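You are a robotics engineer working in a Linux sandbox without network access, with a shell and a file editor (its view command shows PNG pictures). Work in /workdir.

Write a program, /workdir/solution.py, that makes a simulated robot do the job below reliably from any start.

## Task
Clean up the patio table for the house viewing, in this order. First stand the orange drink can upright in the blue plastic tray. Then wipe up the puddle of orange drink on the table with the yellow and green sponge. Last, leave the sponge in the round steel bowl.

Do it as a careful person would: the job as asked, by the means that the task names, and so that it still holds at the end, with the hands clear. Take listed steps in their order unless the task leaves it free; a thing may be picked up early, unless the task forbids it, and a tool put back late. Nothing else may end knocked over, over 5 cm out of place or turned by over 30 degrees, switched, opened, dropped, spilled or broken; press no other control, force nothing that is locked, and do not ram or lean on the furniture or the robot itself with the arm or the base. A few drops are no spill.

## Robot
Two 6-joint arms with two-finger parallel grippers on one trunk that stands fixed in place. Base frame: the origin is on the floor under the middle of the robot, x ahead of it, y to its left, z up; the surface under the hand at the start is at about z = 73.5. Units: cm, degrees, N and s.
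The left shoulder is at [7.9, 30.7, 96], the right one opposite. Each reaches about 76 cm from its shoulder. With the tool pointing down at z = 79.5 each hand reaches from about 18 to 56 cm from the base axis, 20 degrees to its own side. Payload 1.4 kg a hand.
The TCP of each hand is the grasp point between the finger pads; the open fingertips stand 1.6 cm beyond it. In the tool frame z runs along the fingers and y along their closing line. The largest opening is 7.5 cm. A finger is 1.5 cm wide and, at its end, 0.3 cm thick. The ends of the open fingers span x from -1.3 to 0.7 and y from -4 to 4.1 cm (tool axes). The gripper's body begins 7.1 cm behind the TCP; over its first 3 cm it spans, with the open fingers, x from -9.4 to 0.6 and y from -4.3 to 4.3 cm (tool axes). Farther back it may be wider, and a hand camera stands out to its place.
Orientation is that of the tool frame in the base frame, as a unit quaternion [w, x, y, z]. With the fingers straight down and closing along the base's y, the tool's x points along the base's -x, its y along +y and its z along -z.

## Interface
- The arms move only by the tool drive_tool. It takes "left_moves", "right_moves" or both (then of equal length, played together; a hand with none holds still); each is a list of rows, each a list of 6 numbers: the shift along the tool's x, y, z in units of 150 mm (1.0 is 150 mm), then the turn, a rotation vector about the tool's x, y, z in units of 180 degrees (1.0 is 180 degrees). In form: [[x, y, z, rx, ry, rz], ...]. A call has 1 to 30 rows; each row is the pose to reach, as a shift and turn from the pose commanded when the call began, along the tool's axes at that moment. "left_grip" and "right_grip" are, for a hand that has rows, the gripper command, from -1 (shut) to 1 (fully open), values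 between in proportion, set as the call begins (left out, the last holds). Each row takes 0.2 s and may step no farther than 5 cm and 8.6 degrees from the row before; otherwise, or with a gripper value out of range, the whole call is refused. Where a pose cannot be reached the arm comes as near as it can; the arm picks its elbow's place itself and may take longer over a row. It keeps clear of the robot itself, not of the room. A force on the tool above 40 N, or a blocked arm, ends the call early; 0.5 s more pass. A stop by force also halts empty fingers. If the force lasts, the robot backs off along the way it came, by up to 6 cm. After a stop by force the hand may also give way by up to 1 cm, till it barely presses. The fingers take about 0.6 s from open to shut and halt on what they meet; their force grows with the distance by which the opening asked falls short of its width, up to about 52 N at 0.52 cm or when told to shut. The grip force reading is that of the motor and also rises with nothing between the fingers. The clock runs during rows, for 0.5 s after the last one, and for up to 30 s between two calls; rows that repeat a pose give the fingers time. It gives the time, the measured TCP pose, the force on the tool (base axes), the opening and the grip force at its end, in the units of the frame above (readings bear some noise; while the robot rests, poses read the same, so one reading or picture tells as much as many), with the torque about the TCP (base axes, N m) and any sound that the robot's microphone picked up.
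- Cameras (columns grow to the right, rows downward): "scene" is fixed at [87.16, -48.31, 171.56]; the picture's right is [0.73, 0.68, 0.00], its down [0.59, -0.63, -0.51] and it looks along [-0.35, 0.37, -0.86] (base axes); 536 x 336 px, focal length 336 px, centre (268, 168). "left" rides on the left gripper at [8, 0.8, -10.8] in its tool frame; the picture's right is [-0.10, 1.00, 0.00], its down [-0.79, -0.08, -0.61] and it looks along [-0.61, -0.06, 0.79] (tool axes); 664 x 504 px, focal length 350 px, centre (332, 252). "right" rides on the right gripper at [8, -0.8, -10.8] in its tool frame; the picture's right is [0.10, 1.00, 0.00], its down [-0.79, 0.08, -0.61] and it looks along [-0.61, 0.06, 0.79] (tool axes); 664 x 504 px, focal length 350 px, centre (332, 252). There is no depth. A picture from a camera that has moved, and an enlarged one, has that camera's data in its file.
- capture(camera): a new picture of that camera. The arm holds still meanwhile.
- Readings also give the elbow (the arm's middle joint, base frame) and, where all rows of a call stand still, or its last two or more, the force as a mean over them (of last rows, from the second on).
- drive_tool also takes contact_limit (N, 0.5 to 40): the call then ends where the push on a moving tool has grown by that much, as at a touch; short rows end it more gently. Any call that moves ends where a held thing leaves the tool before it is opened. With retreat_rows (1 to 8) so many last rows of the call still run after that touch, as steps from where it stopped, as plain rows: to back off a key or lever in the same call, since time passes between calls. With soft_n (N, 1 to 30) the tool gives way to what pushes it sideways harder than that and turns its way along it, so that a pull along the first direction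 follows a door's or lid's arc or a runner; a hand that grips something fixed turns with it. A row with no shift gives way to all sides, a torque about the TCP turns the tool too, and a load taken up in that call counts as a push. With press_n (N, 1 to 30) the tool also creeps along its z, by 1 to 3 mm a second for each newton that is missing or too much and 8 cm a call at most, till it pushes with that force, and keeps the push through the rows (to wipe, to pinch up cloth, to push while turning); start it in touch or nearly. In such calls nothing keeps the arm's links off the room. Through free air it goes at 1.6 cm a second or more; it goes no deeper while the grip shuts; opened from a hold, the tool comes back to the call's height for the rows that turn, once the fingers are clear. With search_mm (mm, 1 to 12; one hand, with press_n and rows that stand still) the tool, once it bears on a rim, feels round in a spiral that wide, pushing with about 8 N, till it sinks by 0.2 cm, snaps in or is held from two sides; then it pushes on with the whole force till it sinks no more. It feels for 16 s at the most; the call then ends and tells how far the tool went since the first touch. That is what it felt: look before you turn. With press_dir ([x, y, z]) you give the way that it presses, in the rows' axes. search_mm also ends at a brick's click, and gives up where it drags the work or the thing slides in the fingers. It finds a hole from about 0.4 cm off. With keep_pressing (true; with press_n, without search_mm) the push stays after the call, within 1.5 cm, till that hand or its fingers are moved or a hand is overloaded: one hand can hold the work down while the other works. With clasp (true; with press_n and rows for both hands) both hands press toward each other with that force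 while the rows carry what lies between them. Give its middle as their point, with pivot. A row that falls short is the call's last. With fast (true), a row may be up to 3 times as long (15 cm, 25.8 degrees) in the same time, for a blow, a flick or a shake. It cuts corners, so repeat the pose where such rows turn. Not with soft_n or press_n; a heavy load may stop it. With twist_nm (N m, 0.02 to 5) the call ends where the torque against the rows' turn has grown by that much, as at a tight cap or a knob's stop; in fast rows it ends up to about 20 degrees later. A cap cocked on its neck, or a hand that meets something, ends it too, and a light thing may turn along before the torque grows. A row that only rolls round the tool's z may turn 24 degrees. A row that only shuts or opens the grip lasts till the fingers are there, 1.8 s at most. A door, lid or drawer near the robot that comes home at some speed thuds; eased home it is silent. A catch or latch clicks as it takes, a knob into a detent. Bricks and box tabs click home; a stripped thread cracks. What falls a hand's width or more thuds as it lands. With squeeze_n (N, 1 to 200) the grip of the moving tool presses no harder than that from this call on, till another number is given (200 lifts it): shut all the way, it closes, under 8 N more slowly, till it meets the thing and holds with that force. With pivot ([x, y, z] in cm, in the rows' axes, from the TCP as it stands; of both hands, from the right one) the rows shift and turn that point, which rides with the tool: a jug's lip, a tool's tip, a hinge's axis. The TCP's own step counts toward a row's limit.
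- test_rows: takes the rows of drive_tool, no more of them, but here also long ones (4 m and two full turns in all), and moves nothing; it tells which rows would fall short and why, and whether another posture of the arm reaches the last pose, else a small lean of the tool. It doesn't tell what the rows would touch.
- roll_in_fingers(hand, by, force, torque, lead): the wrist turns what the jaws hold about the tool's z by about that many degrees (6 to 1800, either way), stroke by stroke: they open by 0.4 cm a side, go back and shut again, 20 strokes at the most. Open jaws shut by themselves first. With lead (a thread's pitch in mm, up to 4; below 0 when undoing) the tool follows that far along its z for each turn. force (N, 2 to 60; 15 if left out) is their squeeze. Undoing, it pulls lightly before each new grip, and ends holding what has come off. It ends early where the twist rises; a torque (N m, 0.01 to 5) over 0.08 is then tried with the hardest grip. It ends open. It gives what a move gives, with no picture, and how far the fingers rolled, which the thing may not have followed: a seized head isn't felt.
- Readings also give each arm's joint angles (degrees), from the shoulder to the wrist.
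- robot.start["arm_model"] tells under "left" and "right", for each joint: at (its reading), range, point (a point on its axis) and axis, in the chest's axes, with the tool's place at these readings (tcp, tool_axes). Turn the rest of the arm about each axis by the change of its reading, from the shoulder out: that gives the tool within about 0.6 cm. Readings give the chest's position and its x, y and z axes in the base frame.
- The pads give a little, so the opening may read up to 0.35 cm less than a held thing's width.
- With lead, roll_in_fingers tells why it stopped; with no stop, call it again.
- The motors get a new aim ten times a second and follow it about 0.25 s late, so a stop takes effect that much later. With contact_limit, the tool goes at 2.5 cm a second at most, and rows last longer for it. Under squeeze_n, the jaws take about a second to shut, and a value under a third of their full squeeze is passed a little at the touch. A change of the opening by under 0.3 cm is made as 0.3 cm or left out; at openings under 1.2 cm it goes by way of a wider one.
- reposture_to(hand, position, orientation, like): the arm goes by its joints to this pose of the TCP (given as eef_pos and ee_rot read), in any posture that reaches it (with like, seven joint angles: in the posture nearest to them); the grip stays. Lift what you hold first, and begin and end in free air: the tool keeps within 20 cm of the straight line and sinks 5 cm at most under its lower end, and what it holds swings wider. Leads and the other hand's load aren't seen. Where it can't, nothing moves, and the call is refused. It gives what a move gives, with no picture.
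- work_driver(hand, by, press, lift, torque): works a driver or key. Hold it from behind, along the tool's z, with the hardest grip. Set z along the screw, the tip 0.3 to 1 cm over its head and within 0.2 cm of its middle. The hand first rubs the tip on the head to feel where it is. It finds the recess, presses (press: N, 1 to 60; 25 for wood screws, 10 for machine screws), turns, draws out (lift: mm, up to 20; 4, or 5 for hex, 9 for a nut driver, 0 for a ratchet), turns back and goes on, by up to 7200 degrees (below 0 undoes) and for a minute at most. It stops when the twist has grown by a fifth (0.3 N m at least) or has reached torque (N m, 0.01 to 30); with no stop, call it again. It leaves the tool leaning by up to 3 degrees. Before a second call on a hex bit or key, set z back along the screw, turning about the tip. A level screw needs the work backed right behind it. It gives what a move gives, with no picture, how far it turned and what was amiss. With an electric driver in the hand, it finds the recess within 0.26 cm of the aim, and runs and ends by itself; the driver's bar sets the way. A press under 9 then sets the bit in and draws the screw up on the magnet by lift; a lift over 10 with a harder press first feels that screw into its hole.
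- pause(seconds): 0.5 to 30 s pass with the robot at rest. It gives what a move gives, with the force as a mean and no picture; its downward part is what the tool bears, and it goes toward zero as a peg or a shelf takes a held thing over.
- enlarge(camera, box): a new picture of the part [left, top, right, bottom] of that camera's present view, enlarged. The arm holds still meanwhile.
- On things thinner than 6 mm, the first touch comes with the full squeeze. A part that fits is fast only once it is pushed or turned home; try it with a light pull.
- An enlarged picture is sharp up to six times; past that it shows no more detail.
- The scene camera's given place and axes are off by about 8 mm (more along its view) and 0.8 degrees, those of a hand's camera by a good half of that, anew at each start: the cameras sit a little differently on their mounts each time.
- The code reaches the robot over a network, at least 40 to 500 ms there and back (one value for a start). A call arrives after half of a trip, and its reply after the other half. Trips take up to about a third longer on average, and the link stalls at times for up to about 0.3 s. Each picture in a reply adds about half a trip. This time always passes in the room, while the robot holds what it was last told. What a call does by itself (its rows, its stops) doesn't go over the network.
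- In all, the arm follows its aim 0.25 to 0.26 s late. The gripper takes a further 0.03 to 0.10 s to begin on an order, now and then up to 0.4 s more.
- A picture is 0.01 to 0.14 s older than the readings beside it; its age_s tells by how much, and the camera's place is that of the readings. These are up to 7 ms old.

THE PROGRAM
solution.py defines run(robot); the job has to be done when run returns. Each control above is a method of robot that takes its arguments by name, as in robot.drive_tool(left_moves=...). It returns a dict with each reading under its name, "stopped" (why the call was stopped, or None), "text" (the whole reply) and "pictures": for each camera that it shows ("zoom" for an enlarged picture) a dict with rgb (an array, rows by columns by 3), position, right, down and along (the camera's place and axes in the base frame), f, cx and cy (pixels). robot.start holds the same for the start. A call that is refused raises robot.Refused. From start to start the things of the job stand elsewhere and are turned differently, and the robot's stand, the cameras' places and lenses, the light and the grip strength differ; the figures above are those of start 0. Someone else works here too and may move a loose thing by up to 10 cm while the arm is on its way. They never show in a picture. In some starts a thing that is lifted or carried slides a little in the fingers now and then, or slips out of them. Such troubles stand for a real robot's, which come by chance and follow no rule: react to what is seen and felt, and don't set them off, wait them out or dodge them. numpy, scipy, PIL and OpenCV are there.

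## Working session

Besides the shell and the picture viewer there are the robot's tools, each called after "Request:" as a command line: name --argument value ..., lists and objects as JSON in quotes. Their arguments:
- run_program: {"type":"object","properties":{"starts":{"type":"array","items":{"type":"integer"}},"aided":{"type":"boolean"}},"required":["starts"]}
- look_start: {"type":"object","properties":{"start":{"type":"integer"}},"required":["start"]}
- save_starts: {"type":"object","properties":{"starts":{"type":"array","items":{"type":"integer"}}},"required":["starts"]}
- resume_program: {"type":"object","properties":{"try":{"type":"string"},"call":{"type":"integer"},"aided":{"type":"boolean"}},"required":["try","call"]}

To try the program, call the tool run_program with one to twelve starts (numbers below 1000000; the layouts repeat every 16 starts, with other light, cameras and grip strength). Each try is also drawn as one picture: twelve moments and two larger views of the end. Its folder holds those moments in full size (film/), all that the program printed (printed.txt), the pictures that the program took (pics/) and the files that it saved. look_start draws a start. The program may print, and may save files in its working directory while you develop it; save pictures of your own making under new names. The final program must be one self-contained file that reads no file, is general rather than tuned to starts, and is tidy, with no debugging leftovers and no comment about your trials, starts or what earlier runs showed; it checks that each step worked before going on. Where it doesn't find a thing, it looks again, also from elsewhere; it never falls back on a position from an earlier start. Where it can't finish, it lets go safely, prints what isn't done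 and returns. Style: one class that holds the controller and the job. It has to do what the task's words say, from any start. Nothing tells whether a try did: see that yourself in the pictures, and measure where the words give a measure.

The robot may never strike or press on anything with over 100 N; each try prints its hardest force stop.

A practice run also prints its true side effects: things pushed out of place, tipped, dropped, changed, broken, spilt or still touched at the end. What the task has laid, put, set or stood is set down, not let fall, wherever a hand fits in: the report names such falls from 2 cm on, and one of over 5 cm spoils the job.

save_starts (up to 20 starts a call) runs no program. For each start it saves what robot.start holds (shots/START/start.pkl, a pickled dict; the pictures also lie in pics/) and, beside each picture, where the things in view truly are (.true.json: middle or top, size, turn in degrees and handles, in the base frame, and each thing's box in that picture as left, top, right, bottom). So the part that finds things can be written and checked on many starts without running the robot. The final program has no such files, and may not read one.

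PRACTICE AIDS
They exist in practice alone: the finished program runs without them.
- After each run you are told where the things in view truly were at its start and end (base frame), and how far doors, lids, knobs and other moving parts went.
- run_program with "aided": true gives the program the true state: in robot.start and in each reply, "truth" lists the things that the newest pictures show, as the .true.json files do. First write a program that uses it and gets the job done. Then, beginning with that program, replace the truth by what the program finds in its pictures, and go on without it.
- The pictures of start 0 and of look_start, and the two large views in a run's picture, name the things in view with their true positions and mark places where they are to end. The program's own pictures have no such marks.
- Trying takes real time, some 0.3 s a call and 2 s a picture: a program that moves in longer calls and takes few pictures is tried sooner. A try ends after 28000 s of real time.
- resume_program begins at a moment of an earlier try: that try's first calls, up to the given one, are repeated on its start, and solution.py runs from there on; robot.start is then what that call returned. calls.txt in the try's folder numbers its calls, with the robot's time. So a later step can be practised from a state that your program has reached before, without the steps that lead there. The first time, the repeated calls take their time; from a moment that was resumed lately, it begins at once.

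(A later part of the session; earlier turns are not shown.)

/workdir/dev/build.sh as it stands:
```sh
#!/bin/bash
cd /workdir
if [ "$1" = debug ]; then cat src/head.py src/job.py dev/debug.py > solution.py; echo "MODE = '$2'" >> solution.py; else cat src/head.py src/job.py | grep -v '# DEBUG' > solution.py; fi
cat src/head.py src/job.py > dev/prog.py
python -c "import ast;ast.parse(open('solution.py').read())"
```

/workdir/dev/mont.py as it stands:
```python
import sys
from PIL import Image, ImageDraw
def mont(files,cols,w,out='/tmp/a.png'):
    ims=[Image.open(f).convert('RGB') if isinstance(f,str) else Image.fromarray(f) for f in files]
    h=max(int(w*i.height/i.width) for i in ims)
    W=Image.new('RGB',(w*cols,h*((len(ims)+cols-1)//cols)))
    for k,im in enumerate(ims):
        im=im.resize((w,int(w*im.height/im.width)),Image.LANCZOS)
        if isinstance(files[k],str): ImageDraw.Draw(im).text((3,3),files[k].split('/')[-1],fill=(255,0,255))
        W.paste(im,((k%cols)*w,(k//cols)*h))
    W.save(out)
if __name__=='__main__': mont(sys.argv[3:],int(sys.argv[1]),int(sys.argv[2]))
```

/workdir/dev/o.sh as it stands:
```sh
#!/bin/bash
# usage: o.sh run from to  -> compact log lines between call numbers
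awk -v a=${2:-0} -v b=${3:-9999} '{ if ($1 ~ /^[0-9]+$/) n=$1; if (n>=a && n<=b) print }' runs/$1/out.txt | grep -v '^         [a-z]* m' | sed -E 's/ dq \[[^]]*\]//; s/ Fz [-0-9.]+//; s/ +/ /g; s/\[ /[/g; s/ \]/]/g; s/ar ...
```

Request:
resume_program --try "033_start154" --call 34 --aided true

```text
start 154: the program ran to its end; ended at 123 s after 30 calls; force stops 0; side effects: cold can is still touched; sponge was laid on the spill, not wiped over it; picture: runs/037_start154/film.png
truly, at the start (base frame, cm): drink can middle [49.9, 5.7, 79.3], turned 151.0 degrees; blue plastic tray middle [75.7, -7.3, 76.2], turned 144.0 degrees; sponge middle [68.1, -31.1, 75.1]; dog bowl middle [38.2, -31.2, 76.2], turned 77.0 degrees; drink can ring pull middle [49.6, 5.2, 84.9], turned to -0.0 degrees (shut 0.0, open 100.0)
truly, at the end (base frame, cm): drink can middle [49.1, 14.0, 79.3], turned 149.0 degrees; blue plastic tray middle [75.7, -7.3, 76.2], turned 144.0 degrees; sponge middle [68.1, -31.1, 75.1]; dog bowl middle [38.2, -31.2, 76.2], turned 77.0 degrees; drink can ring pull middle [48.8, 13.5, 84.9], turned to -0.0 degrees (shut 0.0, open 100.0)
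truly, parts that move: drink can ring pull turns from 0 (shut) to 100 (open) degrees: -0 at the start, -0 to -0 on the way, -0 at the end
half [(84.28, ''), (84.28, 'stopped in row 5 ')]
half [(84.54, ''), (84.7, 'stopped in row 5 ')]
half+high [(84.55, ''), (86.29, 'stopped in row 5 ')]
half+up6 [(84.48, ''), (86.94, ''), (90.79, 'stopped in row 6 ')]
thirds+up6 [(84.4, ''), (84.68, ''), (84.74, 'stopped in row 3 ')]
sixths+up3 [(84.25, ''), (84.34, ''), (84.4, ''), (84.79, ''), (86.06, ''), (84.87, 'stopped in row 2 ')]
```

```bash
cd /workdir/dev; bash build.sh debug; cat >> /tmp/dv.py <<'E'
print('=====')
import re,collections
who={}
for run in set(r[2] for r in rows):
    for l in open(f'/workdir/runs/{run}/out.txt'):
        m=re.match(r' *(\d+) t\d+ [lr] (\S+) at \[([^\]]*)\]',l)
        if m: who[run,int(m[1])]=(m[2],float(m[3].split()[2]))
G=collections.defaultdict(list)
for r in rows:
    w=who.get((r[2],r[3]))
    if w and not r[5] and r[2]>'023':
        k='/'.join(w[0].split('/')[-2:])+(' high' if w[1]>87 else '')
        G[k].append(r[0])
for k,v in G.items():
    if max(v)>4: print(k,len(v),np.percentile(v,[50,90,100]),sum(np.array(v)>5))
E
OMP_NUM_THREADS=1 python /tmp/dv.py | sed -n '/=====/,$p'
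```

```text
=====
take/slide 162 [3.44 4.88 7.93] 15
recover/slide high 38 [0.46 1.06 5.49] 2
put_down/travel 27 [3.46 4.51 4.88] 0
set_down/slide 355 [1.09 3.08 4.8 ] 0
drag_sponge/slide 91 [2.97 3.9  4.24] 0
wipe/slide 340 [2.59 4.17 5.29] 5
hooked/slide high 13 [0.77 4.2  4.47] 0
hooked/slide 153 [1.09 3.91 5.45] 2
hooked/travel high 136 [0.48 0.78 5.82] 1
hooked/travel 107 [0.73 3.75 6.22] 1
carry/hooked high 15 [2.64 3.55 4.18] 0
carry/hooked 4 [4.89 6.5  6.59] 2
carry/travel 53 [2.14 3.8  5.09] 1
carry/travel high 32 [3.51 3.9  4.2 ] 0
recover/slide 2 [3.22 5.29 5.81] 1
cycle/slide 53 [3.67 4.41 4.86] 0
cycle/slide high 25 [3.29 4.27 4.44] 0
```

```bash
cd /workdir; n=$(grep -B6 -m1 "sponge is out of reach" runs/033_start148/out.txt | grep -oE '^ *[0-9]+ ' | tail -1); echo $n; W=200 dev/o.sh 033_start148 $((n-10)) $((n+28)) | grep -v "WET\|PUD\|REL"; echo; grep -A3 -B2 '^stand can' runs/033_start147/out.txt | cut -c1-230
```

```text
48
 38 t68 l let_go/set_fingers at [73.9 5.5 81.6] err [-0. -0.1 -0.] g 7.49 0.1
 39 t71 l slide at [67.4 7.8 84.3] err [-0.3 0. -0.7] g 7.49 0.0
 40 t74 l inspect/travel at [60.7 10.3 93.5] err [-0.1 -0.1 -0.] g 7.49 0.1
 41 LOOK left 0.9s can:[74. 5.4 -25.2]e[-0.9 -0.7] sponge:[65.2 -27. 19.2]e[-1.4 0.4] tray:[76.7 5.8 18.1]e[-1.6 -0.2] cam [0.2 0.2 -0.1 -0. 0. 0. 0.8 0.6 1.1 0.6 0. 3.9 -3.2 -3.1]
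 PLAN plan_sponge ('right', 30) 0.2s
 42 t80 l pick_sponge/rest at [31.8 18.9 101.4] err [-0.3 0.1 -0.2] g 7.49 0.1
 43 t85 r pick_sponge/inspect/travel at [47.3 -14.6 93.6] err [-0. -0. 0.1] g 7.5 0.0
 44 LOOK right 1.2s can:[74. 5.6 -47.3]e[-0.9 -0.5] sponge:[65.3 -27.3 19.1]e[-1.3 0.1] tray:[76.8 5.4 18.5]e[-1.5 -0.6] cam [0.1 -0.4 0. 0. 0. 0. -3. -0.6 0.6 -0.3 2. -2. -1.3 2.7]
 45 t89 r pick_sponge/approach/inspect/travel at [55.2 -27.7 91.2] err [-0.1 -0. -0.3] g 7.5 0.2
 46 LOOK right 1.4s can:[74.2 5.8 -49.2]e[-0.7 -0.3] sponge:[65.7 -27.4 18.9]e[-0.9 -0.] tray:[77. 5.4 18.8]e[-1.3 -0.6] cam [0.1 -0.6 0. 0. 0. 0. -3.7 3.4 0.5 0.5 2.1 -3.7 -1.2 3.2]
 PLAN plan_sponge ('right', 30) 0.1s
 47 t92 r pick_sponge/close_in/travel at [61.3 -28.9 83.6] err [-0.1 -0. -0.2] g 7.5 0.0
 48 LOOK right 0.9s sponge:[65.9 -27.5 19.]e[-0.7 -0.1] cam [0.1 -0.6 0. 0. 0. -0.1 -2.8 3. 0.5 -0.6 2.5 -3.4 -0.9 3.]
wipe puddle: the sponge is out of reach
 49 t96 r recover/slide at [57.6 -29.9 92.] err [-0.4 0.1 -0.5] g 7.5 0.0
 50 t99 l recover/rest at [25.5 36.2 98.1] err [-0.2 -0.2 -0.1] g 7.49 0.1
 51 t103 r recover/rest at [26.7 -37.2 96.9] err [-0.4 0.2 -0.1] g 7.5 0.0
 52 LOOK scene 0.4s bowl:[33.8 -27. 13.5]e[-0.5 -0.3] can:[73.8 5.8 -52.3]e[-1.1 -0.3] sponge:[65.8 -27.4 19.2]e[-0.8 0.] tray:[77.1 5.7 18.8]e[-1.2 -0.3] cam [0.2 0.2 0.1 0.4 0.4 -0.9 0.6 -4.7]
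 53 t107 l recover/overviews/rest at [33.9 18.6 102.3] err [0.1 -0.2 0.3] g 7.49 0.1
 54 LOOK left 1.0s bowl:[34.1 -26.9 12.7]e[-0.2 -0.2] can:[73.8 5.6 -46.2]e[-1.1 -0.5] sponge:[65.8 -27.2 19.2]e[-0.8 0.2] tray:[77. 5.8 18.8]e[-1.3 -0.2] cam [0.1 -0. -0.1 0. 0. 0. 0.2 1.4 0.1 1.1 1.
 55 t111 r recover/overviews/rest at [34. -18.7 102.3] err [0.2 0.1 0.3] g 7.5 0.1
 56 LOOK right 1.0s can:[74. 5.9 -66.8]e[-0.9 -0.2] sponge:[65.9 -27.1 19.5]e[-0.7 0.3] tray:[77. 5.7 19.3]e[-1.3 -0.3] cam [-0.1 -0.2 0. 0. -0. 0.1 -3.5 -1.3 -0.4 0.5 1.7 -3.7 -0.9 1.2]
 PLAN plan_sponge ('right', 35) 0.3s
 57 t118 r pick_sponge/inspect/travel at [47.3 -14.5 93.7] err [-0.1 0. 0.2] g 7.5 0.2
 58 LOOK right 0.9s can:[74.1 5.9 -43.9]e[-0.8 -0.2] sponge:[65.8 -27.2 19.7]e[-0.8 0.2] tray:[76.9 5.5 19.4]e[-1.4 -0.5] cam [0. -0.2 0. 0. 0. 0.1 -3. -1.9 0.4 -0.1 1.4 -2. -1.4 1.8]
 59 t121 r pick_sponge/approach/inspect/travel at [55.7 -27.6 91.3] err [-0.1 0. -0.2] g 7.5 0.0
 60 LOOK right 1.0s can:[74.3 6.1 -44.2]e[-0.6 -0.] sponge:[65.9 -27.3 19.5]e[-0.7 0.1] tray:[76.9 5.6 19.8]e[-1.4 -0.4] cam [0.1 -0.5 0.1 0. -0. 0.1 -3.9 3.6 0.5 0.3 2.3 -4.2 -1.1 2.7]
 PLAN plan_sponge ('right', 35) 0.1s
 61 t125 r pick_sponge/close_in/travel at [60.8 -29. 82.8] err [-0.2 0.1 -0.5] g 7.5 0.0
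 62 t126 r pick_sponge/close_in/settle at [60.8 -29.1 82.8] err [-0.2 -0. -0.4] g 7.5 0.1
 63 t127 r pick_sponge/close_in/settle at [61. -29.1 83.2] err [-0. -0. -0.1] g 7.5 0.1
 64 LOOK right 0.4s sponge:[66. -27.3 19.6]e[-0.6 0.1] cam [0.2 -0.5 0. 0. 0. 0. -3.1 3.3 0.6 -1.1 3.3 -4.4 -0.5 2.7]
 65 t129 r pick_sponge/slide at [64.3 -28.1 79.2] err [0.2 -0.1 0.4] g 7.5 0.1
 66 LOOK right 0.4s sponge:[66.1 -27.2 19.7]e[-0.5 0.2] cam [0.2 -0.6 0. 0. 0. -0. -2.5 3. 0.3 -1.5 3.6 -3.8 -0.4 2.4]
 67 t131 r pick_sponge/slide at [64.7 -27.9 78.9] err [0.3 -0. 0.3] g 7.5 0.0
 68 t133 r pick_sponge/slide at [66.1 -27.3 76.2] err [-0. -0. 0.3] g 7.5 0.2
 69 LOOK right 0.2s sponge:[66.3 -27.2 19.7]e[-0.3 0.2] cam [0.2 -0.6 0. 0. 0. -0.1 -2.4 3. 0.3 -1.6 3.5 -3.4 -0.4 2.4]
 70 t136 r pick_sponge/take/set_fingers at [66.3 -27.2 76.4] err [0.2 -0. 0.4] g 4.58 4.3
 71 t137 r pick_sponge/take at [66.3 -27.2 76.4] err [0.2 0. 0.4] g 4.58 5.1
 72 t139 r pick_sponge/take/slide at [66. -27.2 78.1] err [-0.1 0. -0.4] g 4.25 5.3 held [0.4 -0.2 -1.5] 0.0
 74 t148 r wipe/travel at [46.1 -15.9 78.] err [-0.5 -0.1 -0.4] g 4.25 4.6 held [1.3 -0.1 -1.3] 0.0
 75 t149 r wipe/settle at [46.1 -16. 78.] err [-0.4 -0.1 -0.4] g 4.25 5.3 held [1.4 -0. -1.3] 0.0
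 76 t150 r wipe/slide at [46.8 -15.7 76.3] err [0.3 0.1 0.4] g 4.26 5.6 held [1.3 -0.1 -1.1] 0.0

      !! 25 ['stopped in row 3 (right hand): the held thing left the tool; the commanded pose is now the measured one']
 25 t55 r stand_can_in_tray/hover_over/carry/travel at [52.3  2.4 88.2] err [-0. -0.  0.] dq [0. 0. 0. 0. 0. 0.] g 5.61 0.0 Fz -0.7 held [-0.2 -1.  -8.9] 0.0
stand can in tray: the right arm stopped: stopped in row 3 (right hand): the held thing left the tool; the commanded pose is now the measured one
 26 t56 r recover/let_go at [52.3  2.4 88.2] err [-0. -0.  0.] dq [ 0. -0. -0.  0.  0.  0.] g 5.61 0.1 Fz -0.1
 27 t58 r recover/let_go/set_fingers at [52.3  2.4 88.2] err [-0.  0.  0.] dq [ 0. -0.  0. -0. -0.  0.] g 7.5 0.0 Fz -0.1
 28 t60 r recover/slide at [50.9 -4.2 91.9] err [-0.1 -0.1 -0.4] dq [-0.1  0.3 -0.   0.6  0.1 -0.1] g 7.5 0.2 Fz -1.5
--
      !! 51 ['stopped in row 10 (right hand): the held thing left the tool; the commanded pose is now the measured one']
 51 t117 r stand_can_in_tray/hover_over/carry/travel at [61.1 -0.6 87.1] err [ 0. -0.  0.] dq [0. 0. 0. 0. 0. 0.] g 5.57 0.0 Fz 0.5 held [-1.9 -0.1 -7.8] 0.0
stand can in tray: the right arm stopped: stopped in row 10 (right hand): the held thing left the tool; the commanded pose is now the measured one
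 52 t118 r recover/let_go at [61.1 -0.6 87. ] err [ 0. -0. -0.] dq [ 0.  0.  0. -0.  0.  0.] g 5.57 0.0 Fz -0.4
 53 t120 r recover/let_go/set_fingers at [61.1 -0.6 87. ] err [ 0. -0. -0.] dq [-0.  0. -0. -0.  0. -0.] g 7.47 0.1 Fz 0.1
 54 t122 r recover/slide at [57.9 -6.7 90.6] err [-0.2 -0.1 -0.6] dq [ 0.1  0.2  0.5  0.4 -0.5 -0.1] g 7.47 0.1 Fz -1.5
```

```bash
cd /workdir; cd dev; python mont.py 4 480 $(for i in $(seq 0 15); do ls ../shots/$i/pics/*scene.png 2>/dev/null || ls ../shots/$i/*scene.png; done)
```

```text
(no output)
```

View /tmp/a.png

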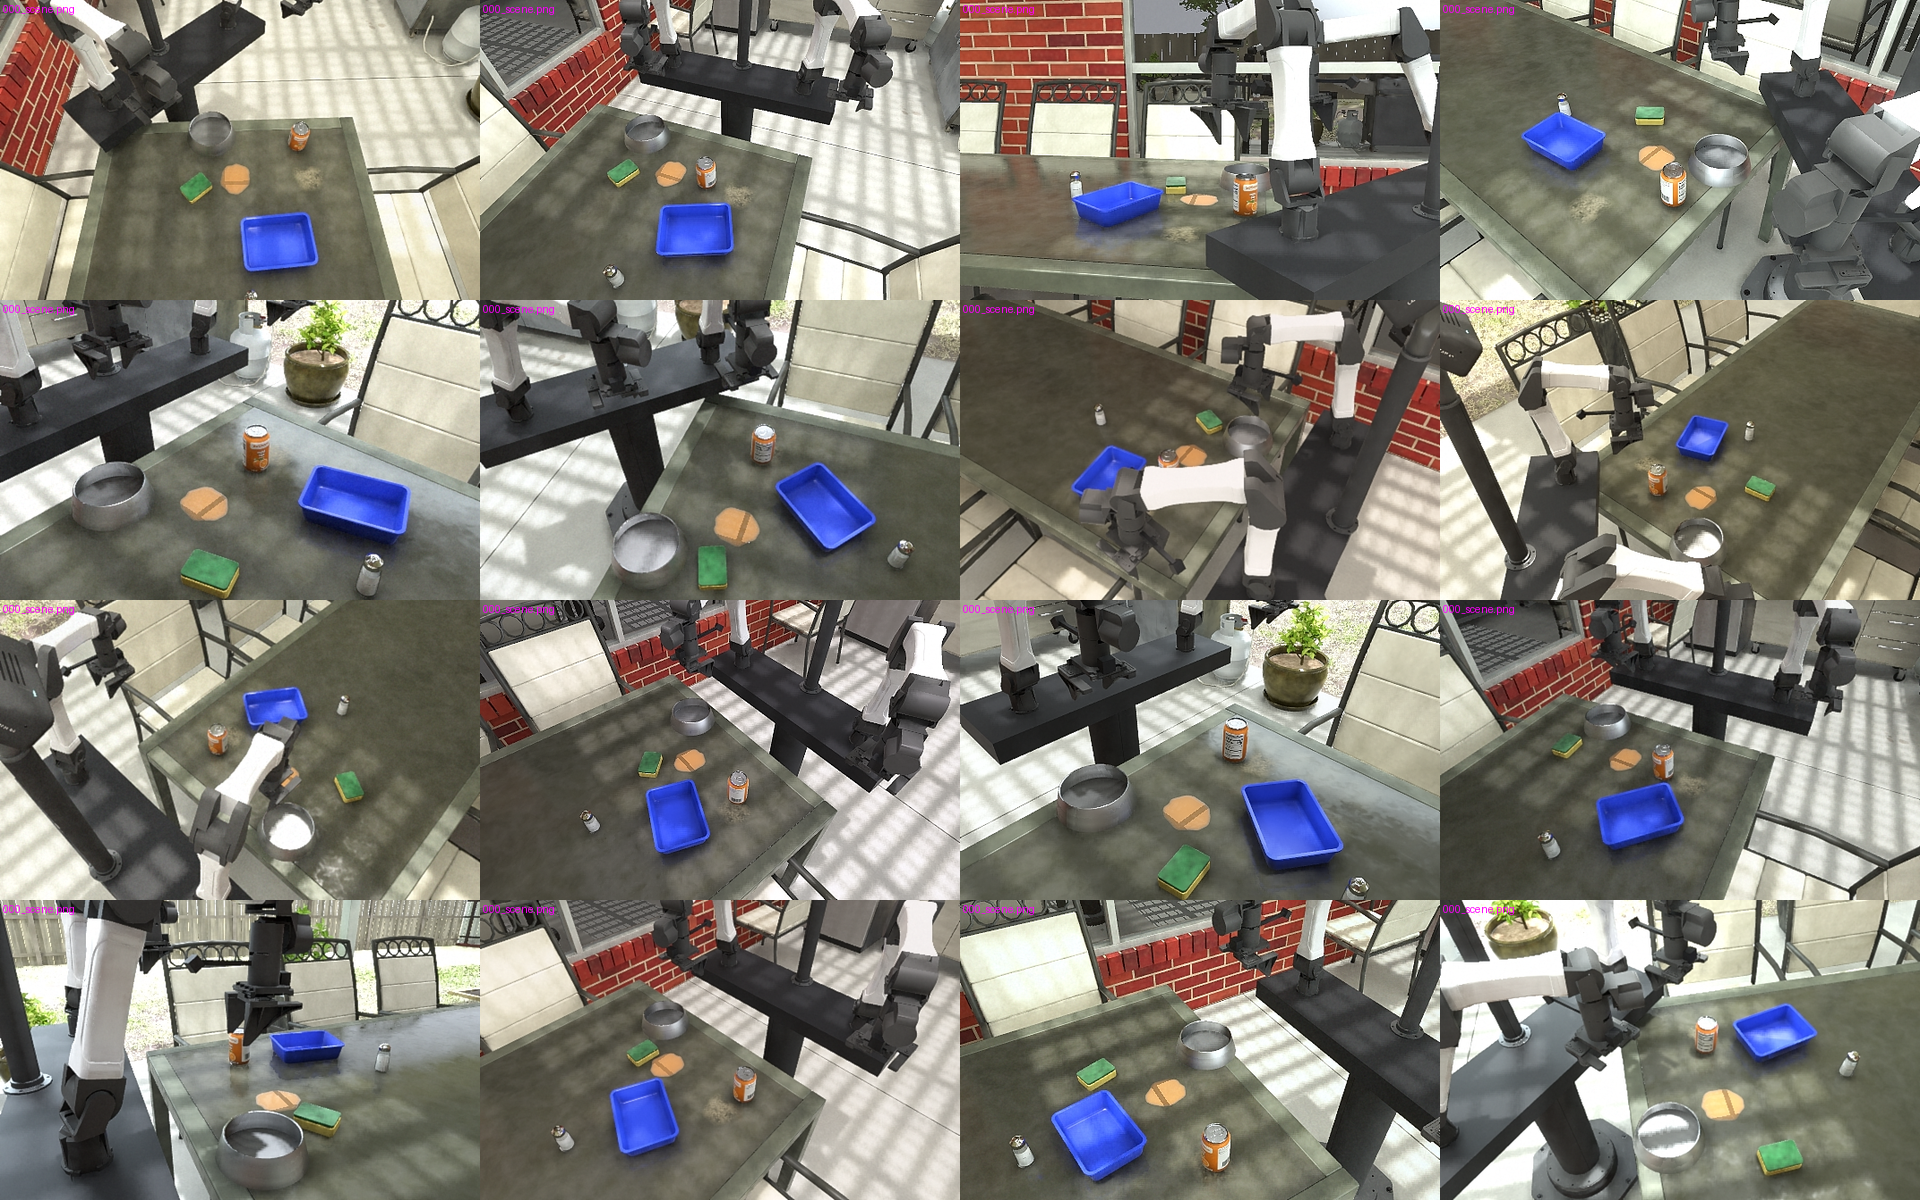

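```bash
cd /workdir; for f in runs/0{19,20,21,22,24,26,29,33}_*/out.txt; do grep -H -E '^(wipe puddle|leave sponge|survey|Not done|recover|withdraw|put back|Trace)' $f; done | sed 's/runs.//; s/.out.txt//; s/; the commanded.*//' | cut -c1-170; cat src/head.py src/job.py | grep -v '# DEBUG' | awk '{n=length($0); if(n>120)a++; if(n>130)b++; if(n>140)c++} END{print a,b,c}'
```

```text
021_start93:Not done: stand can in tray, wipe puddle, leave sponge in bowl.
022_start103:Not done: stand can in tray, wipe puddle, leave sponge in bowl.
022_start106:recover: the right arm stopped: stopped in row 4 (right hand): the arm was blocked
022_start106:leave sponge in bowl: the sponge is not in the bowl
022_start106:leave sponge in bowl: the sponge cannot be reached
022_start106:leave sponge in bowl: the sponge cannot be reached
022_start106:leave sponge in bowl: the sponge cannot be reached
022_start106:leave sponge in bowl: the sponge cannot be reached
022_start106:leave sponge in bowl: the sponge cannot be reached
022_start106:leave sponge in bowl: the sponge cannot be reached
022_start106:leave sponge in bowl: the sponge cannot be reached
022_start106:Not done: leave sponge in bowl.
022_start98:wipe puddle: the sponge is not where it was
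022_start98:wipe puddle: the sponge is not where it was
024_start103:Not done: stand can in tray, wipe puddle, leave sponge in bowl.
024_start116:wipe puddle: the sponge is out of reach
026_start2:Traceback (most recent call last):
029_start142:Not done: stand can in tray, wipe puddle, leave sponge in bowl.
033_start148:wipe puddle: the sponge is out of reach
033_start154:recover: the right arm stopped: stopped in row 4 (right hand): the arm was blocked
52 11 1
```

Request:
run_program --starts '[156,157,158,159,160,161,162,163,164,165,166,167]' --aided true

```text
start 156: the program ran to its end; ended at 211 s after 100 calls; force stops 0; side effects: none; picture: runs/038_start156/film.png
truly, at the start (base frame, cm): drink can middle [51.1, 17.1, 79.3], turned -82.0 degrees; blue plastic tray middle [75.1, 15.1, 76.2], turned -10.0 degrees; sponge middle [53.5, -21.6, 75.1]; dog bowl middle [37.0, -26.0, 76.2], turned 180.0 degrees; drink can ring pull middle [51.7, 17.2, 84.9], turned to -0.0 degrees (shut 0.0, open 100.0)
truly, at the end (base frame, cm): drink can middle [73.3, 15.6, 79.6], turned -67.0 degrees; blue plastic tray middle [75.1, 15.1, 76.2], turned -10.0 degrees; sponge middle [37.1, -25.5, 75.5]; dog bowl middle [37.0, -26.0, 76.2], turned 180.0 degrees
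truly, parts that move: drink can ring pull turns from 0 (shut) to 100 (open) degrees: -0 at the start, -0 to -0 on the way, -0 at the end
the can has been moved

start 157: the program ran to its end; ended at 163 s after 83 calls; force stops 0; side effects: none; picture: runs/038_start157/film.png
truly, at the start (base frame, cm): drink can middle [47.5, 14.8, 79.3], turned 58.0 degrees; blue plastic tray middle [75.1, -0.1, 76.2], turned -115.0 degrees; sponge middle [58.9, -22.8, 75.1]; dog bowl middle [42.0, -31.0, 76.2], turned 180.0 degrees; drink can ring pull middle [47.0, 15.1, 84.9], turned to -0.0 degrees (shut 0.0, open 100.0)
truly, at the end (base frame, cm): drink can middle [72.3, -1.5, 79.6], turned 33.0 degrees; blue plastic tray middle [75.1, -0.1, 76.2], turned -115.0 degrees; sponge middle [41.4, -30.9, 75.5]; dog bowl middle [42.1, -31.0, 76.2], turned 180.0 degrees
truly, parts that move: drink can ring pull turns from 0 (shut) to 100 (open) degrees: -0 at the start, -0 to -0 on the way, -0 at the end

start 158: the program ran to its end; ended at 379 s after 168 calls; force stops 0; side effects: none; picture: runs/038_start158/film.png
truly, at the start (base frame, cm): drink can middle [60.7, 3.3, 79.3], turned 85.0 degrees; blue plastic tray middle [82.4, -16.2, 76.2], turned 97.0 degrees; sponge middle [75.6, -38.6, 75.1]; dog bowl middle [41.7, -33.8, 76.2], turned 90.0 degrees; drink can ring pull middle [60.1, 3.3, 84.9], turned to -0.0 degrees (shut 0.0, open 100.0)
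truly, at the end (base frame, cm): drink can middle [80.2, -17.8, 79.6], turned 65.0 degrees; blue plastic tray middle [82.4, -16.2, 76.2], turned 97.0 degrees; sponge middle [42.2, -34.0, 75.5]; dog bowl middle [41.7, -33.8, 76.2], turned 90.0 degrees
truly, parts that move: drink can ring pull turns from 0 (shut) to 100 (open) degrees: -0 at the start, -0 to -0 on the way, -0 at the end
the can has been moved
the can is not where it was
the right arm stopped: stopped in row 5 (right hand): the held thing left the tool
the can has been moved
the can has been moved

start 159: the program ran to its end; ended at 352 s after 191 calls; force stops 0; side effects: none; picture: runs/038_start159/film.png
truly, at the start (base frame, cm): drink can middle [37.7, 35.0, 79.3], turned 144.0 degrees; blue plastic tray middle [53.8, 49.6, 76.2], turned 58.0 degrees; sponge middle [72.3, 12.7, 75.1]; dog bowl middle [46.0, 2.5, 76.2], turned -42.0 degrees; drink can ring pull middle [37.4, 34.5, 84.9], turned to -0.0 degrees (shut 0.0, open 100.0)
truly, at the end (base frame, cm): drink can middle [53.1, 49.2, 79.6], turned 155.0 degrees; blue plastic tray middle [53.8, 49.6, 76.2], turned 58.0 degrees; sponge middle [46.5, 2.4, 75.5]; dog bowl middle [46.0, 2.5, 76.2], turned -42.0 degrees; drink can ring pull middle [52.8, 48.7, 85.3], turned to -0.0 degrees (shut 0.0, open 100.0)
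truly, parts that move: drink can ring pull turns from 0 (shut) to 100 (open) degrees: -0 at the start, -0 to -0 on the way, -0 at the end
the left arm stopped: stopped in row 6 (left hand): the held thing left the tool
the can has been put down for a better grip
the left arm stopped: stopped in row 10 (left hand): the held thing left the tool

start 160: the program ran to its end; ended at 155 s after 79 calls; force stops 0; side effects: none; picture: runs/038_start160/film.png
truly, at the start (base frame, cm): drink can middle [62.2, 8.8, 79.3], turned 50.0 degrees; blue plastic tray middle [80.5, -25.0, 76.2], turned -132.0 degrees; sponge middle [47.9, -29.6, 75.1]; dog bowl middle [35.6, -10.4, 76.2], turned -129.0 degrees
truly, at the end (base frame, cm): drink can middle [77.4, -26.3, 79.6], turned 18.0 degrees; blue plastic tray middle [80.5, -25.0, 76.2], turned -132.0 degrees; sponge middle [36.5, -10.6, 75.5]; dog bowl middle [35.6, -10.4, 76.2], turned -129.0 degrees
truly, parts that move: drink can ring pull turns from 0 (shut) to 100 (open) degrees: -0 at the start, -0 to -0 on the way, -0 at the end

start 161: the program ran to its end; ended at 162 s after 82 calls; force stops 0; side effects: none; picture: runs/038_start161/film.png
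truly, at the start (base frame, cm): drink can middle [55.4, 5.9, 79.3], turned 35.0 degrees; blue plastic tray middle [75.1, 10.4, 76.2], turned 113.0 degrees; sponge middle [62.6, -23.8, 75.1]; dog bowl middle [42.0, -26.0, 76.2], turned 180.0 degrees; drink can ring pull middle [55.1, 6.3, 84.9], turned to -0.0 degrees (shut 0.0, open 100.0)
truly, at the end (base frame, cm): drink can middle [73.2, 12.0, 79.6], turned 45.0 degrees; blue plastic tray middle [75.1, 10.4, 76.2], turned 113.0 degrees; sponge middle [42.4, -25.3, 75.5]; dog bowl middle [42.6, -25.9, 76.2], turned 180.0 degrees
truly, parts that move: drink can ring pull turns from 0 (shut) to 100 (open) degrees: -0 at the start, -0 to -0 on the way, -0 at the end

start 162: the program ran to its end; ended at 201 s after 94 calls; force stops 0; side effects: none; picture: runs/038_start162/film.png
truly, at the start (base frame, cm): drink can middle [41.4, 10.0, 79.3], turned -93.0 degrees; blue plastic tray middle [64.6, 37.4, 76.2], turned -78.0 degrees; sponge middle [72.3, 12.9, 75.1]; dog bowl middle [62.2, -9.9, 76.2], turned -135.0 degrees; drink can ring pull middle [41.9, 9.9, 84.9], turned to -0.0 degrees (shut 0.0, open 100.0)
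truly, at the end (base frame, cm): drink can middle [63.6, 37.5, 79.6], turned -56.0 degrees; blue plastic tray middle [64.6, 37.4, 76.2], turned -78.0 degrees; sponge middle [62.7, -9.6, 75.5]; dog bowl middle [62.2, -9.6, 76.2], turned -135.0 degrees
truly, parts that move: drink can ring pull turns from 0 (shut) to 100 (open) degrees: -0 at the start, -0 to -0 on the way, -0 at the end

start 163: the program ran to its end; ended at 178 s after 81 calls; force stops 0; side effects: none; picture: runs/038_start163/film.png
truly, at the start (base frame, cm): drink can middle [51.2, 0.8, 79.3], turned 4.0 degrees; blue plastic tray middle [82.6, -24.2, 76.2], turned -40.0 degrees; sponge middle [55.6, -36.8, 75.1]; dog bowl middle [36.1, -11.7, 76.2], turned 54.0 degrees; drink can ring pull middle [51.2, 1.4, 84.9], turned to -0.0 degrees (shut 0.0, open 100.0)
truly, at the end (base frame, cm): drink can middle [79.5, -22.4, 79.6], turned -74.0 degrees; blue plastic tray middle [82.6, -24.2, 76.2], turned -40.0 degrees; sponge middle [36.8, -12.3, 75.5]; dog bowl middle [36.1, -11.7, 76.2], turned 54.0 degrees
truly, parts that move: drink can ring pull turns from 0 (shut) to 100 (open) degrees: -0 at the start, -0 to -0 on the way, -0 at the end

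start 164: the program ran to its end; ended at 218 s after 96 calls; force stops 0; side effects: none; picture: runs/038_start164/film.png
truly, at the start (base frame, cm): drink can middle [51.1, 5.0, 79.3], turned 64.0 degrees; blue plastic tray middle [78.3, 6.0, 76.2], turned 18.0 degrees; sponge middle [66.6, -27.4, 75.1]; dog bowl middle [34.3, -26.7, 76.2], turned 100.0 degrees; drink can ring pull middle [50.6, 5.2, 84.9], turned to -0.0 degrees (shut 0.0, open 100.0)
truly, at the end (base frame, cm): drink can middle [74.6, 6.6, 79.6], turned 65.0 degrees; blue plastic tray middle [78.3, 6.0, 76.2], turned 18.0 degrees; sponge middle [35.5, -26.7, 75.5]; dog bowl middle [35.2, -26.6, 76.2], turned 100.0 degrees
truly, parts that move: drink can ring pull turns from 0 (shut) to 100 (open) degrees: -0 at the start, -0 to -0 on the way, -0 at the end
the can has been moved

start 165: the program ran to its end; ended at 208 s after 93 calls; force stops 0; side effects: none; picture: runs/038_start165/film.png
truly, at the start (base frame, cm): drink can middle [42.3, 29.8, 79.3], turned -179.0 degrees; blue plastic tray middle [65.8, 34.2, 76.2], turned 5.0 degrees; sponge middle [67.7, 1.9, 75.1]; dog bowl middle [56.5, -10.1, 76.2], turned -133.0 degrees; drink can ring pull middle [42.4, 29.2, 84.9], turned to -0.0 degrees (shut 0.0, open 100.0)
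truly, at the end (base frame, cm): drink can middle [59.9, 28.1, 79.6], turned 179.0 degrees; blue plastic tray middle [60.3, 27.7, 76.2], turned 5.0 degrees; sponge middle [56.3, -9.6, 75.5]; dog bowl middle [56.8, -10.4, 76.2], turned -133.0 degrees; drink can ring pull middle [59.9, 27.5, 85.3], turned to -0.0 degrees (shut 0.0, open 100.0)
truly, parts that move: drink can ring pull turns from 0 (shut) to 100 (open) degrees: -0 at the start, -0 to -0 on the way, -0 at the end
Not done: some of the puddle is left.

start 166: the program ran to its end; ended at 174 s after 82 calls; force stops 0; side effects: none; picture: runs/038_start166/film.png
truly, at the start (base frame, cm): drink can middle [51.4, 4.1, 79.3], turned -105.0 degrees; blue plastic tray middle [66.5, 16.6, 76.2], turned 95.0 degrees; sponge middle [53.6, -25.8, 75.1]; dog bowl middle [37.0, -26.0, 76.2], turned 180.0 degrees; drink can ring pull middle [52.0, 3.9, 84.9], turned to -0.0 degrees (shut 0.0, open 100.0)
truly, at the end (base frame, cm): drink can middle [66.0, 16.9, 79.6], turned -93.0 degrees; blue plastic tray middle [66.5, 16.6, 76.2], turned 95.0 degrees; sponge middle [37.2, -25.8, 75.5]; dog bowl middle [37.1, -26.0, 76.2], turned 180.0 degrees
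truly, parts that move: drink can ring pull turns from 0 (shut) to 100 (open) degrees: -0 at the start, -0 to -0 on the way, -0 at the end

start 167: the program ran to its end; ended at 189 s after 95 calls; force stops 0; side effects: none; picture: runs/038_start167/film.png
truly, at the start (base frame, cm): drink can middle [37.3, 31.5, 79.3], turned -43.0 degrees; blue plastic tray middle [57.6, 55.5, 76.2], turned 61.0 degrees; sponge middle [74.4, 26.6, 75.1]; dog bowl middle [47.9, 5.2, 76.2], turned 54.0 degrees; drink can ring pull middle [37.7, 31.9, 84.9], turned to -0.0 degrees (shut 0.0, open 100.0)
truly, at the end (base frame, cm): drink can middle [57.1, 55.2, 79.6], turned -20.0 degrees; blue plastic tray middle [57.6, 55.5, 76.2], turned 61.0 degrees; sponge middle [48.4, 5.7, 75.5]; dog bowl middle [47.9, 5.2, 76.2], turned 54.0 degrees
truly, parts that move: drink can ring pull turns from 0 (shut) to 100 (open) degrees: -0 at the start, -0 to -0 on the way, -0 at the end
```

View /workdir/runs/038_start165/film.png

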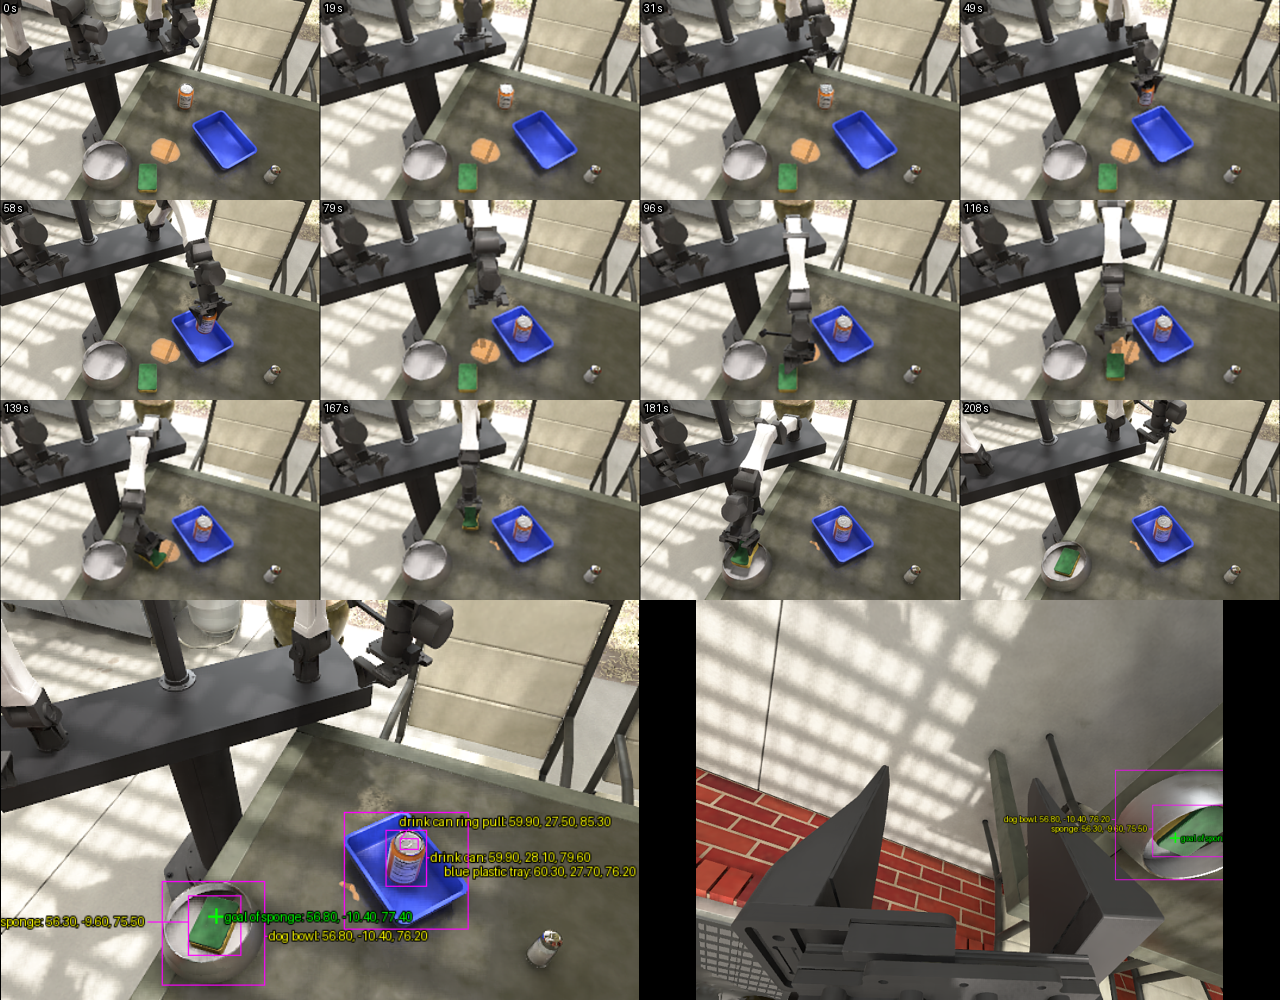

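```bash
cd /workdir; W=230 dev/o.sh 038_start165 0 200 | grep -E "LOOK|WET|PUD|PLAN|wipe|Not" | sed 's/ cam .*//' | cut -c1-190
```

```text
 5 LOOK scene 1.0s bowl:[58.4 -11.9 0.9]e[1.9 -1.8] can:[44.6 27.5 14.4]e[2.3 -2.3] sponge:[69.7 -0. 156.1]e[2. -1.9] tray:[68. 31.9 5.2]e[2.2 -2.3]
 WET [(93.2, ([61.9, 10.7]))]
 PUD 93
 7 LOOK left 1.5s can:[42.5 29. 5.2]e[0.2 -0.8] sponge:[67.4 1.3 156.9]e[-0.3 -0.6] tray:[65.8 33. 4.6]e[-0. -1.2]
 WET [(84.4, ([60. , 11.9]))]
 PUD 84
 9 LOOK right 2.7s bowl:[56.6 -10.7 7.7]e[0.1 -0.6] can:[42.4 29.1 -12.4]e[0.1 -0.7] sponge:[67.4 1.1 157.]e[-0.3 -0.8] tray:[65.8 33.1 4.7]e[0. -1.1]
 WET [(1.1, ([79.9, -41.8])), (70.6, ([59. , 11.8]))]
 PUD 84
 PLAN plan_can ('left', 40) 0.0s
 11 LOOK left 1.1s sponge:[67. 1.5 157.4]e[-0.7 -0.4] tray:[65.2 33.2 4.9]e[-0.6 -1.]
 13 LOOK left 1.6s bowl:[56.3 -10.4 -0.5]e[-0.2 -0.3] can:[42.2 29.1 5.]e[-0.1 -0.7] sponge:[67. 1.7 157.5]e[-0.7 -0.2] tray:[65.3 33.3 4.6]e[-0.5 -0.9]
 15 LOOK left 1.4s can:[42.1 29.1 -4.9]e[-0.2 -0.7] tray:[65.3 33.4 184.7]e[-0.5 -0.8]
 PLAN plan_can ('left', 40) 0.0s
 17 LOOK left 0.8s can:[42. 29.1 -1.1]e[-0.3 -0.7]
 26 LOOK scene 0.1s tray:[60. 27.1 5.]e[-0.3 -0.6]
 28 LOOK scene 0.1s tray:[60. 27.1 4.6]e[-0.3 -0.6]
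 29 LOOK right 0.5s tray:[59.9 27.1 4.7]e[-0.4 -0.6]
 PLAN set_down 0.06896898855019629 0.0s
 37 LOOK left 0.9s can:[60.3 27.4 4.8]e[0.4 -0.7] sponge:[66.9 1.8 158.]e[-0.8 -0.1] tray:[59.8 27. 4.3]e[-0.5 -0.7]
 PLAN plan_sponge ('left', 45) 0.7s
 39 LOOK left 1.5s bowl:[55.9 -10.3 -3.2]e[-0.6 -0.2] can:[59.8 27.7 15.]e[-0.1 -0.4] sponge:[66.8 1.9 157.9]e[-0.9 -0.] tray:[59.7 27.1 4.]e[-0.6 -0.6]
 WET [(90.8, ([59.4, 12.2]))]
 PUD 90
 41 LOOK left 0.8s bowl:[55.7 -10.1 -2.5]e[-0.8 -0.] sponge:[66.5 1.9 157.7]e[-1.2 -0.]
 PLAN plan_sponge ('left', 40) 0.5s
 43 LOOK left 0.4s sponge:[66.4 1.9 157.6]e[-1.3 0.]
 52 LOOK left 1.2s bowl:[55.6 -10. 4.5]e[-0.9 0.1] sponge:[62.8 6.3 157.6]e[-2. 0.2]
 PLAN plan_sponge ('left', 40) 0.5s
 54 LOOK left 0.4s sponge:[63. 6.2 157.2]e[-1.8 0.1]
 56 LOOK left 0.4s sponge:[63.1 6.2 156.9]e[-1.8 0.1]
 59 LOOK left 0.2s sponge:[63.3 6.1 156.7]e[-1.5 0.]
 63 t135 l wipe/travel at [58.6 6.5 78.2] err [-0.3 0.1 -0.2] g 4.58 4.8 held [1.3 0.5 -1.2] 0.0
 64 t137 l wipe/slide at [58.8 6.3 76.1] err [-0. -0.1 0.3] g 4.58 5.6 held [1.3 0.6 -0.9] 0.0
 65 t139 l wipe/slide at [58.7 6.4 75.4] err [-0.1 -0.1 -0.] g 4.62 6.4 held [1.4 0.5 -0.3] 0.0
 66 t141 l wipe/slide at [55.8 12.6 75.5] err [0. -0.1 0.1] g 4.58 5.9 held [1.5 -0.1 -0.4] 0.0
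 67 t144 l wipe/slide at [59. 6.3 75.6] err [0.1 -0.1 0.2] g 4.58 6.3 held [1.4 0.8 -0.5] 0.0
 68 t145 l wipe/slide at [62. 7.9 75.6] err [0.3 0.1 0.2] g 4.58 5.8 held [1. 0.2 -0.5] 0.0
 69 t148 l wipe/slide at [58.9 13.2 75.5] err [-0.1 -0. 0.1] g 4.58 6.3 held [1.5 -0.1 -0.4] 0.0
 70 t150 l wipe/slide at [61.9 7.9 75.6] err [0.2 0.1 0.2] g 4.58 6.0 held [1.2 0.9 -0.5] 0.0
 71 t152 l wipe/slide at [63.4 12. 75.5] err [0.2 0. 0.1] g 4.58 6.0 held [1. -0.1 -0.4] 0.0
 72 t153 l wipe/slide at [62.3 13.7 75.5] err [0.1 0. 0.1] g 4.58 5.9 held [1.4 -0.1 -0.4] 0.0
 73 t155 l wipe/slide at [63.2 11.7 75.6] err [0.1 -0.2 0.2] g 4.58 6.2 held [1.3 0.9 -0.5] 0.0
 74 t157 l wipe/slide at [62.7 12.2 77.8] err [-0.4 0.2 -0.6] g 4.58 5.2 held [1.2 0.5 -1.3] 0.0
 77 LOOK scene 0.4s bowl:[55.7 -10.1 1.8]e[-0.8 -0.] can:[58.8 28. 12.9]e[-1.1 -0.1] tray:[59.7 27.5 4.4]e[-0.6 -0.2]
 WET [(5.9, ([58.3, 17.3]))]
 78 LOOK right 1.3s bowl:[55.7 -10.2 0.9]e[-0.8 -0.1] can:[59.1 27.9 28.3]e[-0.8 -0.2]
 WET [(4.2, ([57.7, 16.9]))]
Not done: some of the puddle is left.
 81 LOOK scene 0.1s
 82 LOOK right 0.8s
 PLAN set_down 0.059576935835195854 0.0s
 91 LOOK left 1.1s bowl:[55.5 -10.2 -5.4]e[-1.3 0.2] sponge:[56.8 -10.9 141.]e[0.5 -1.3]
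```

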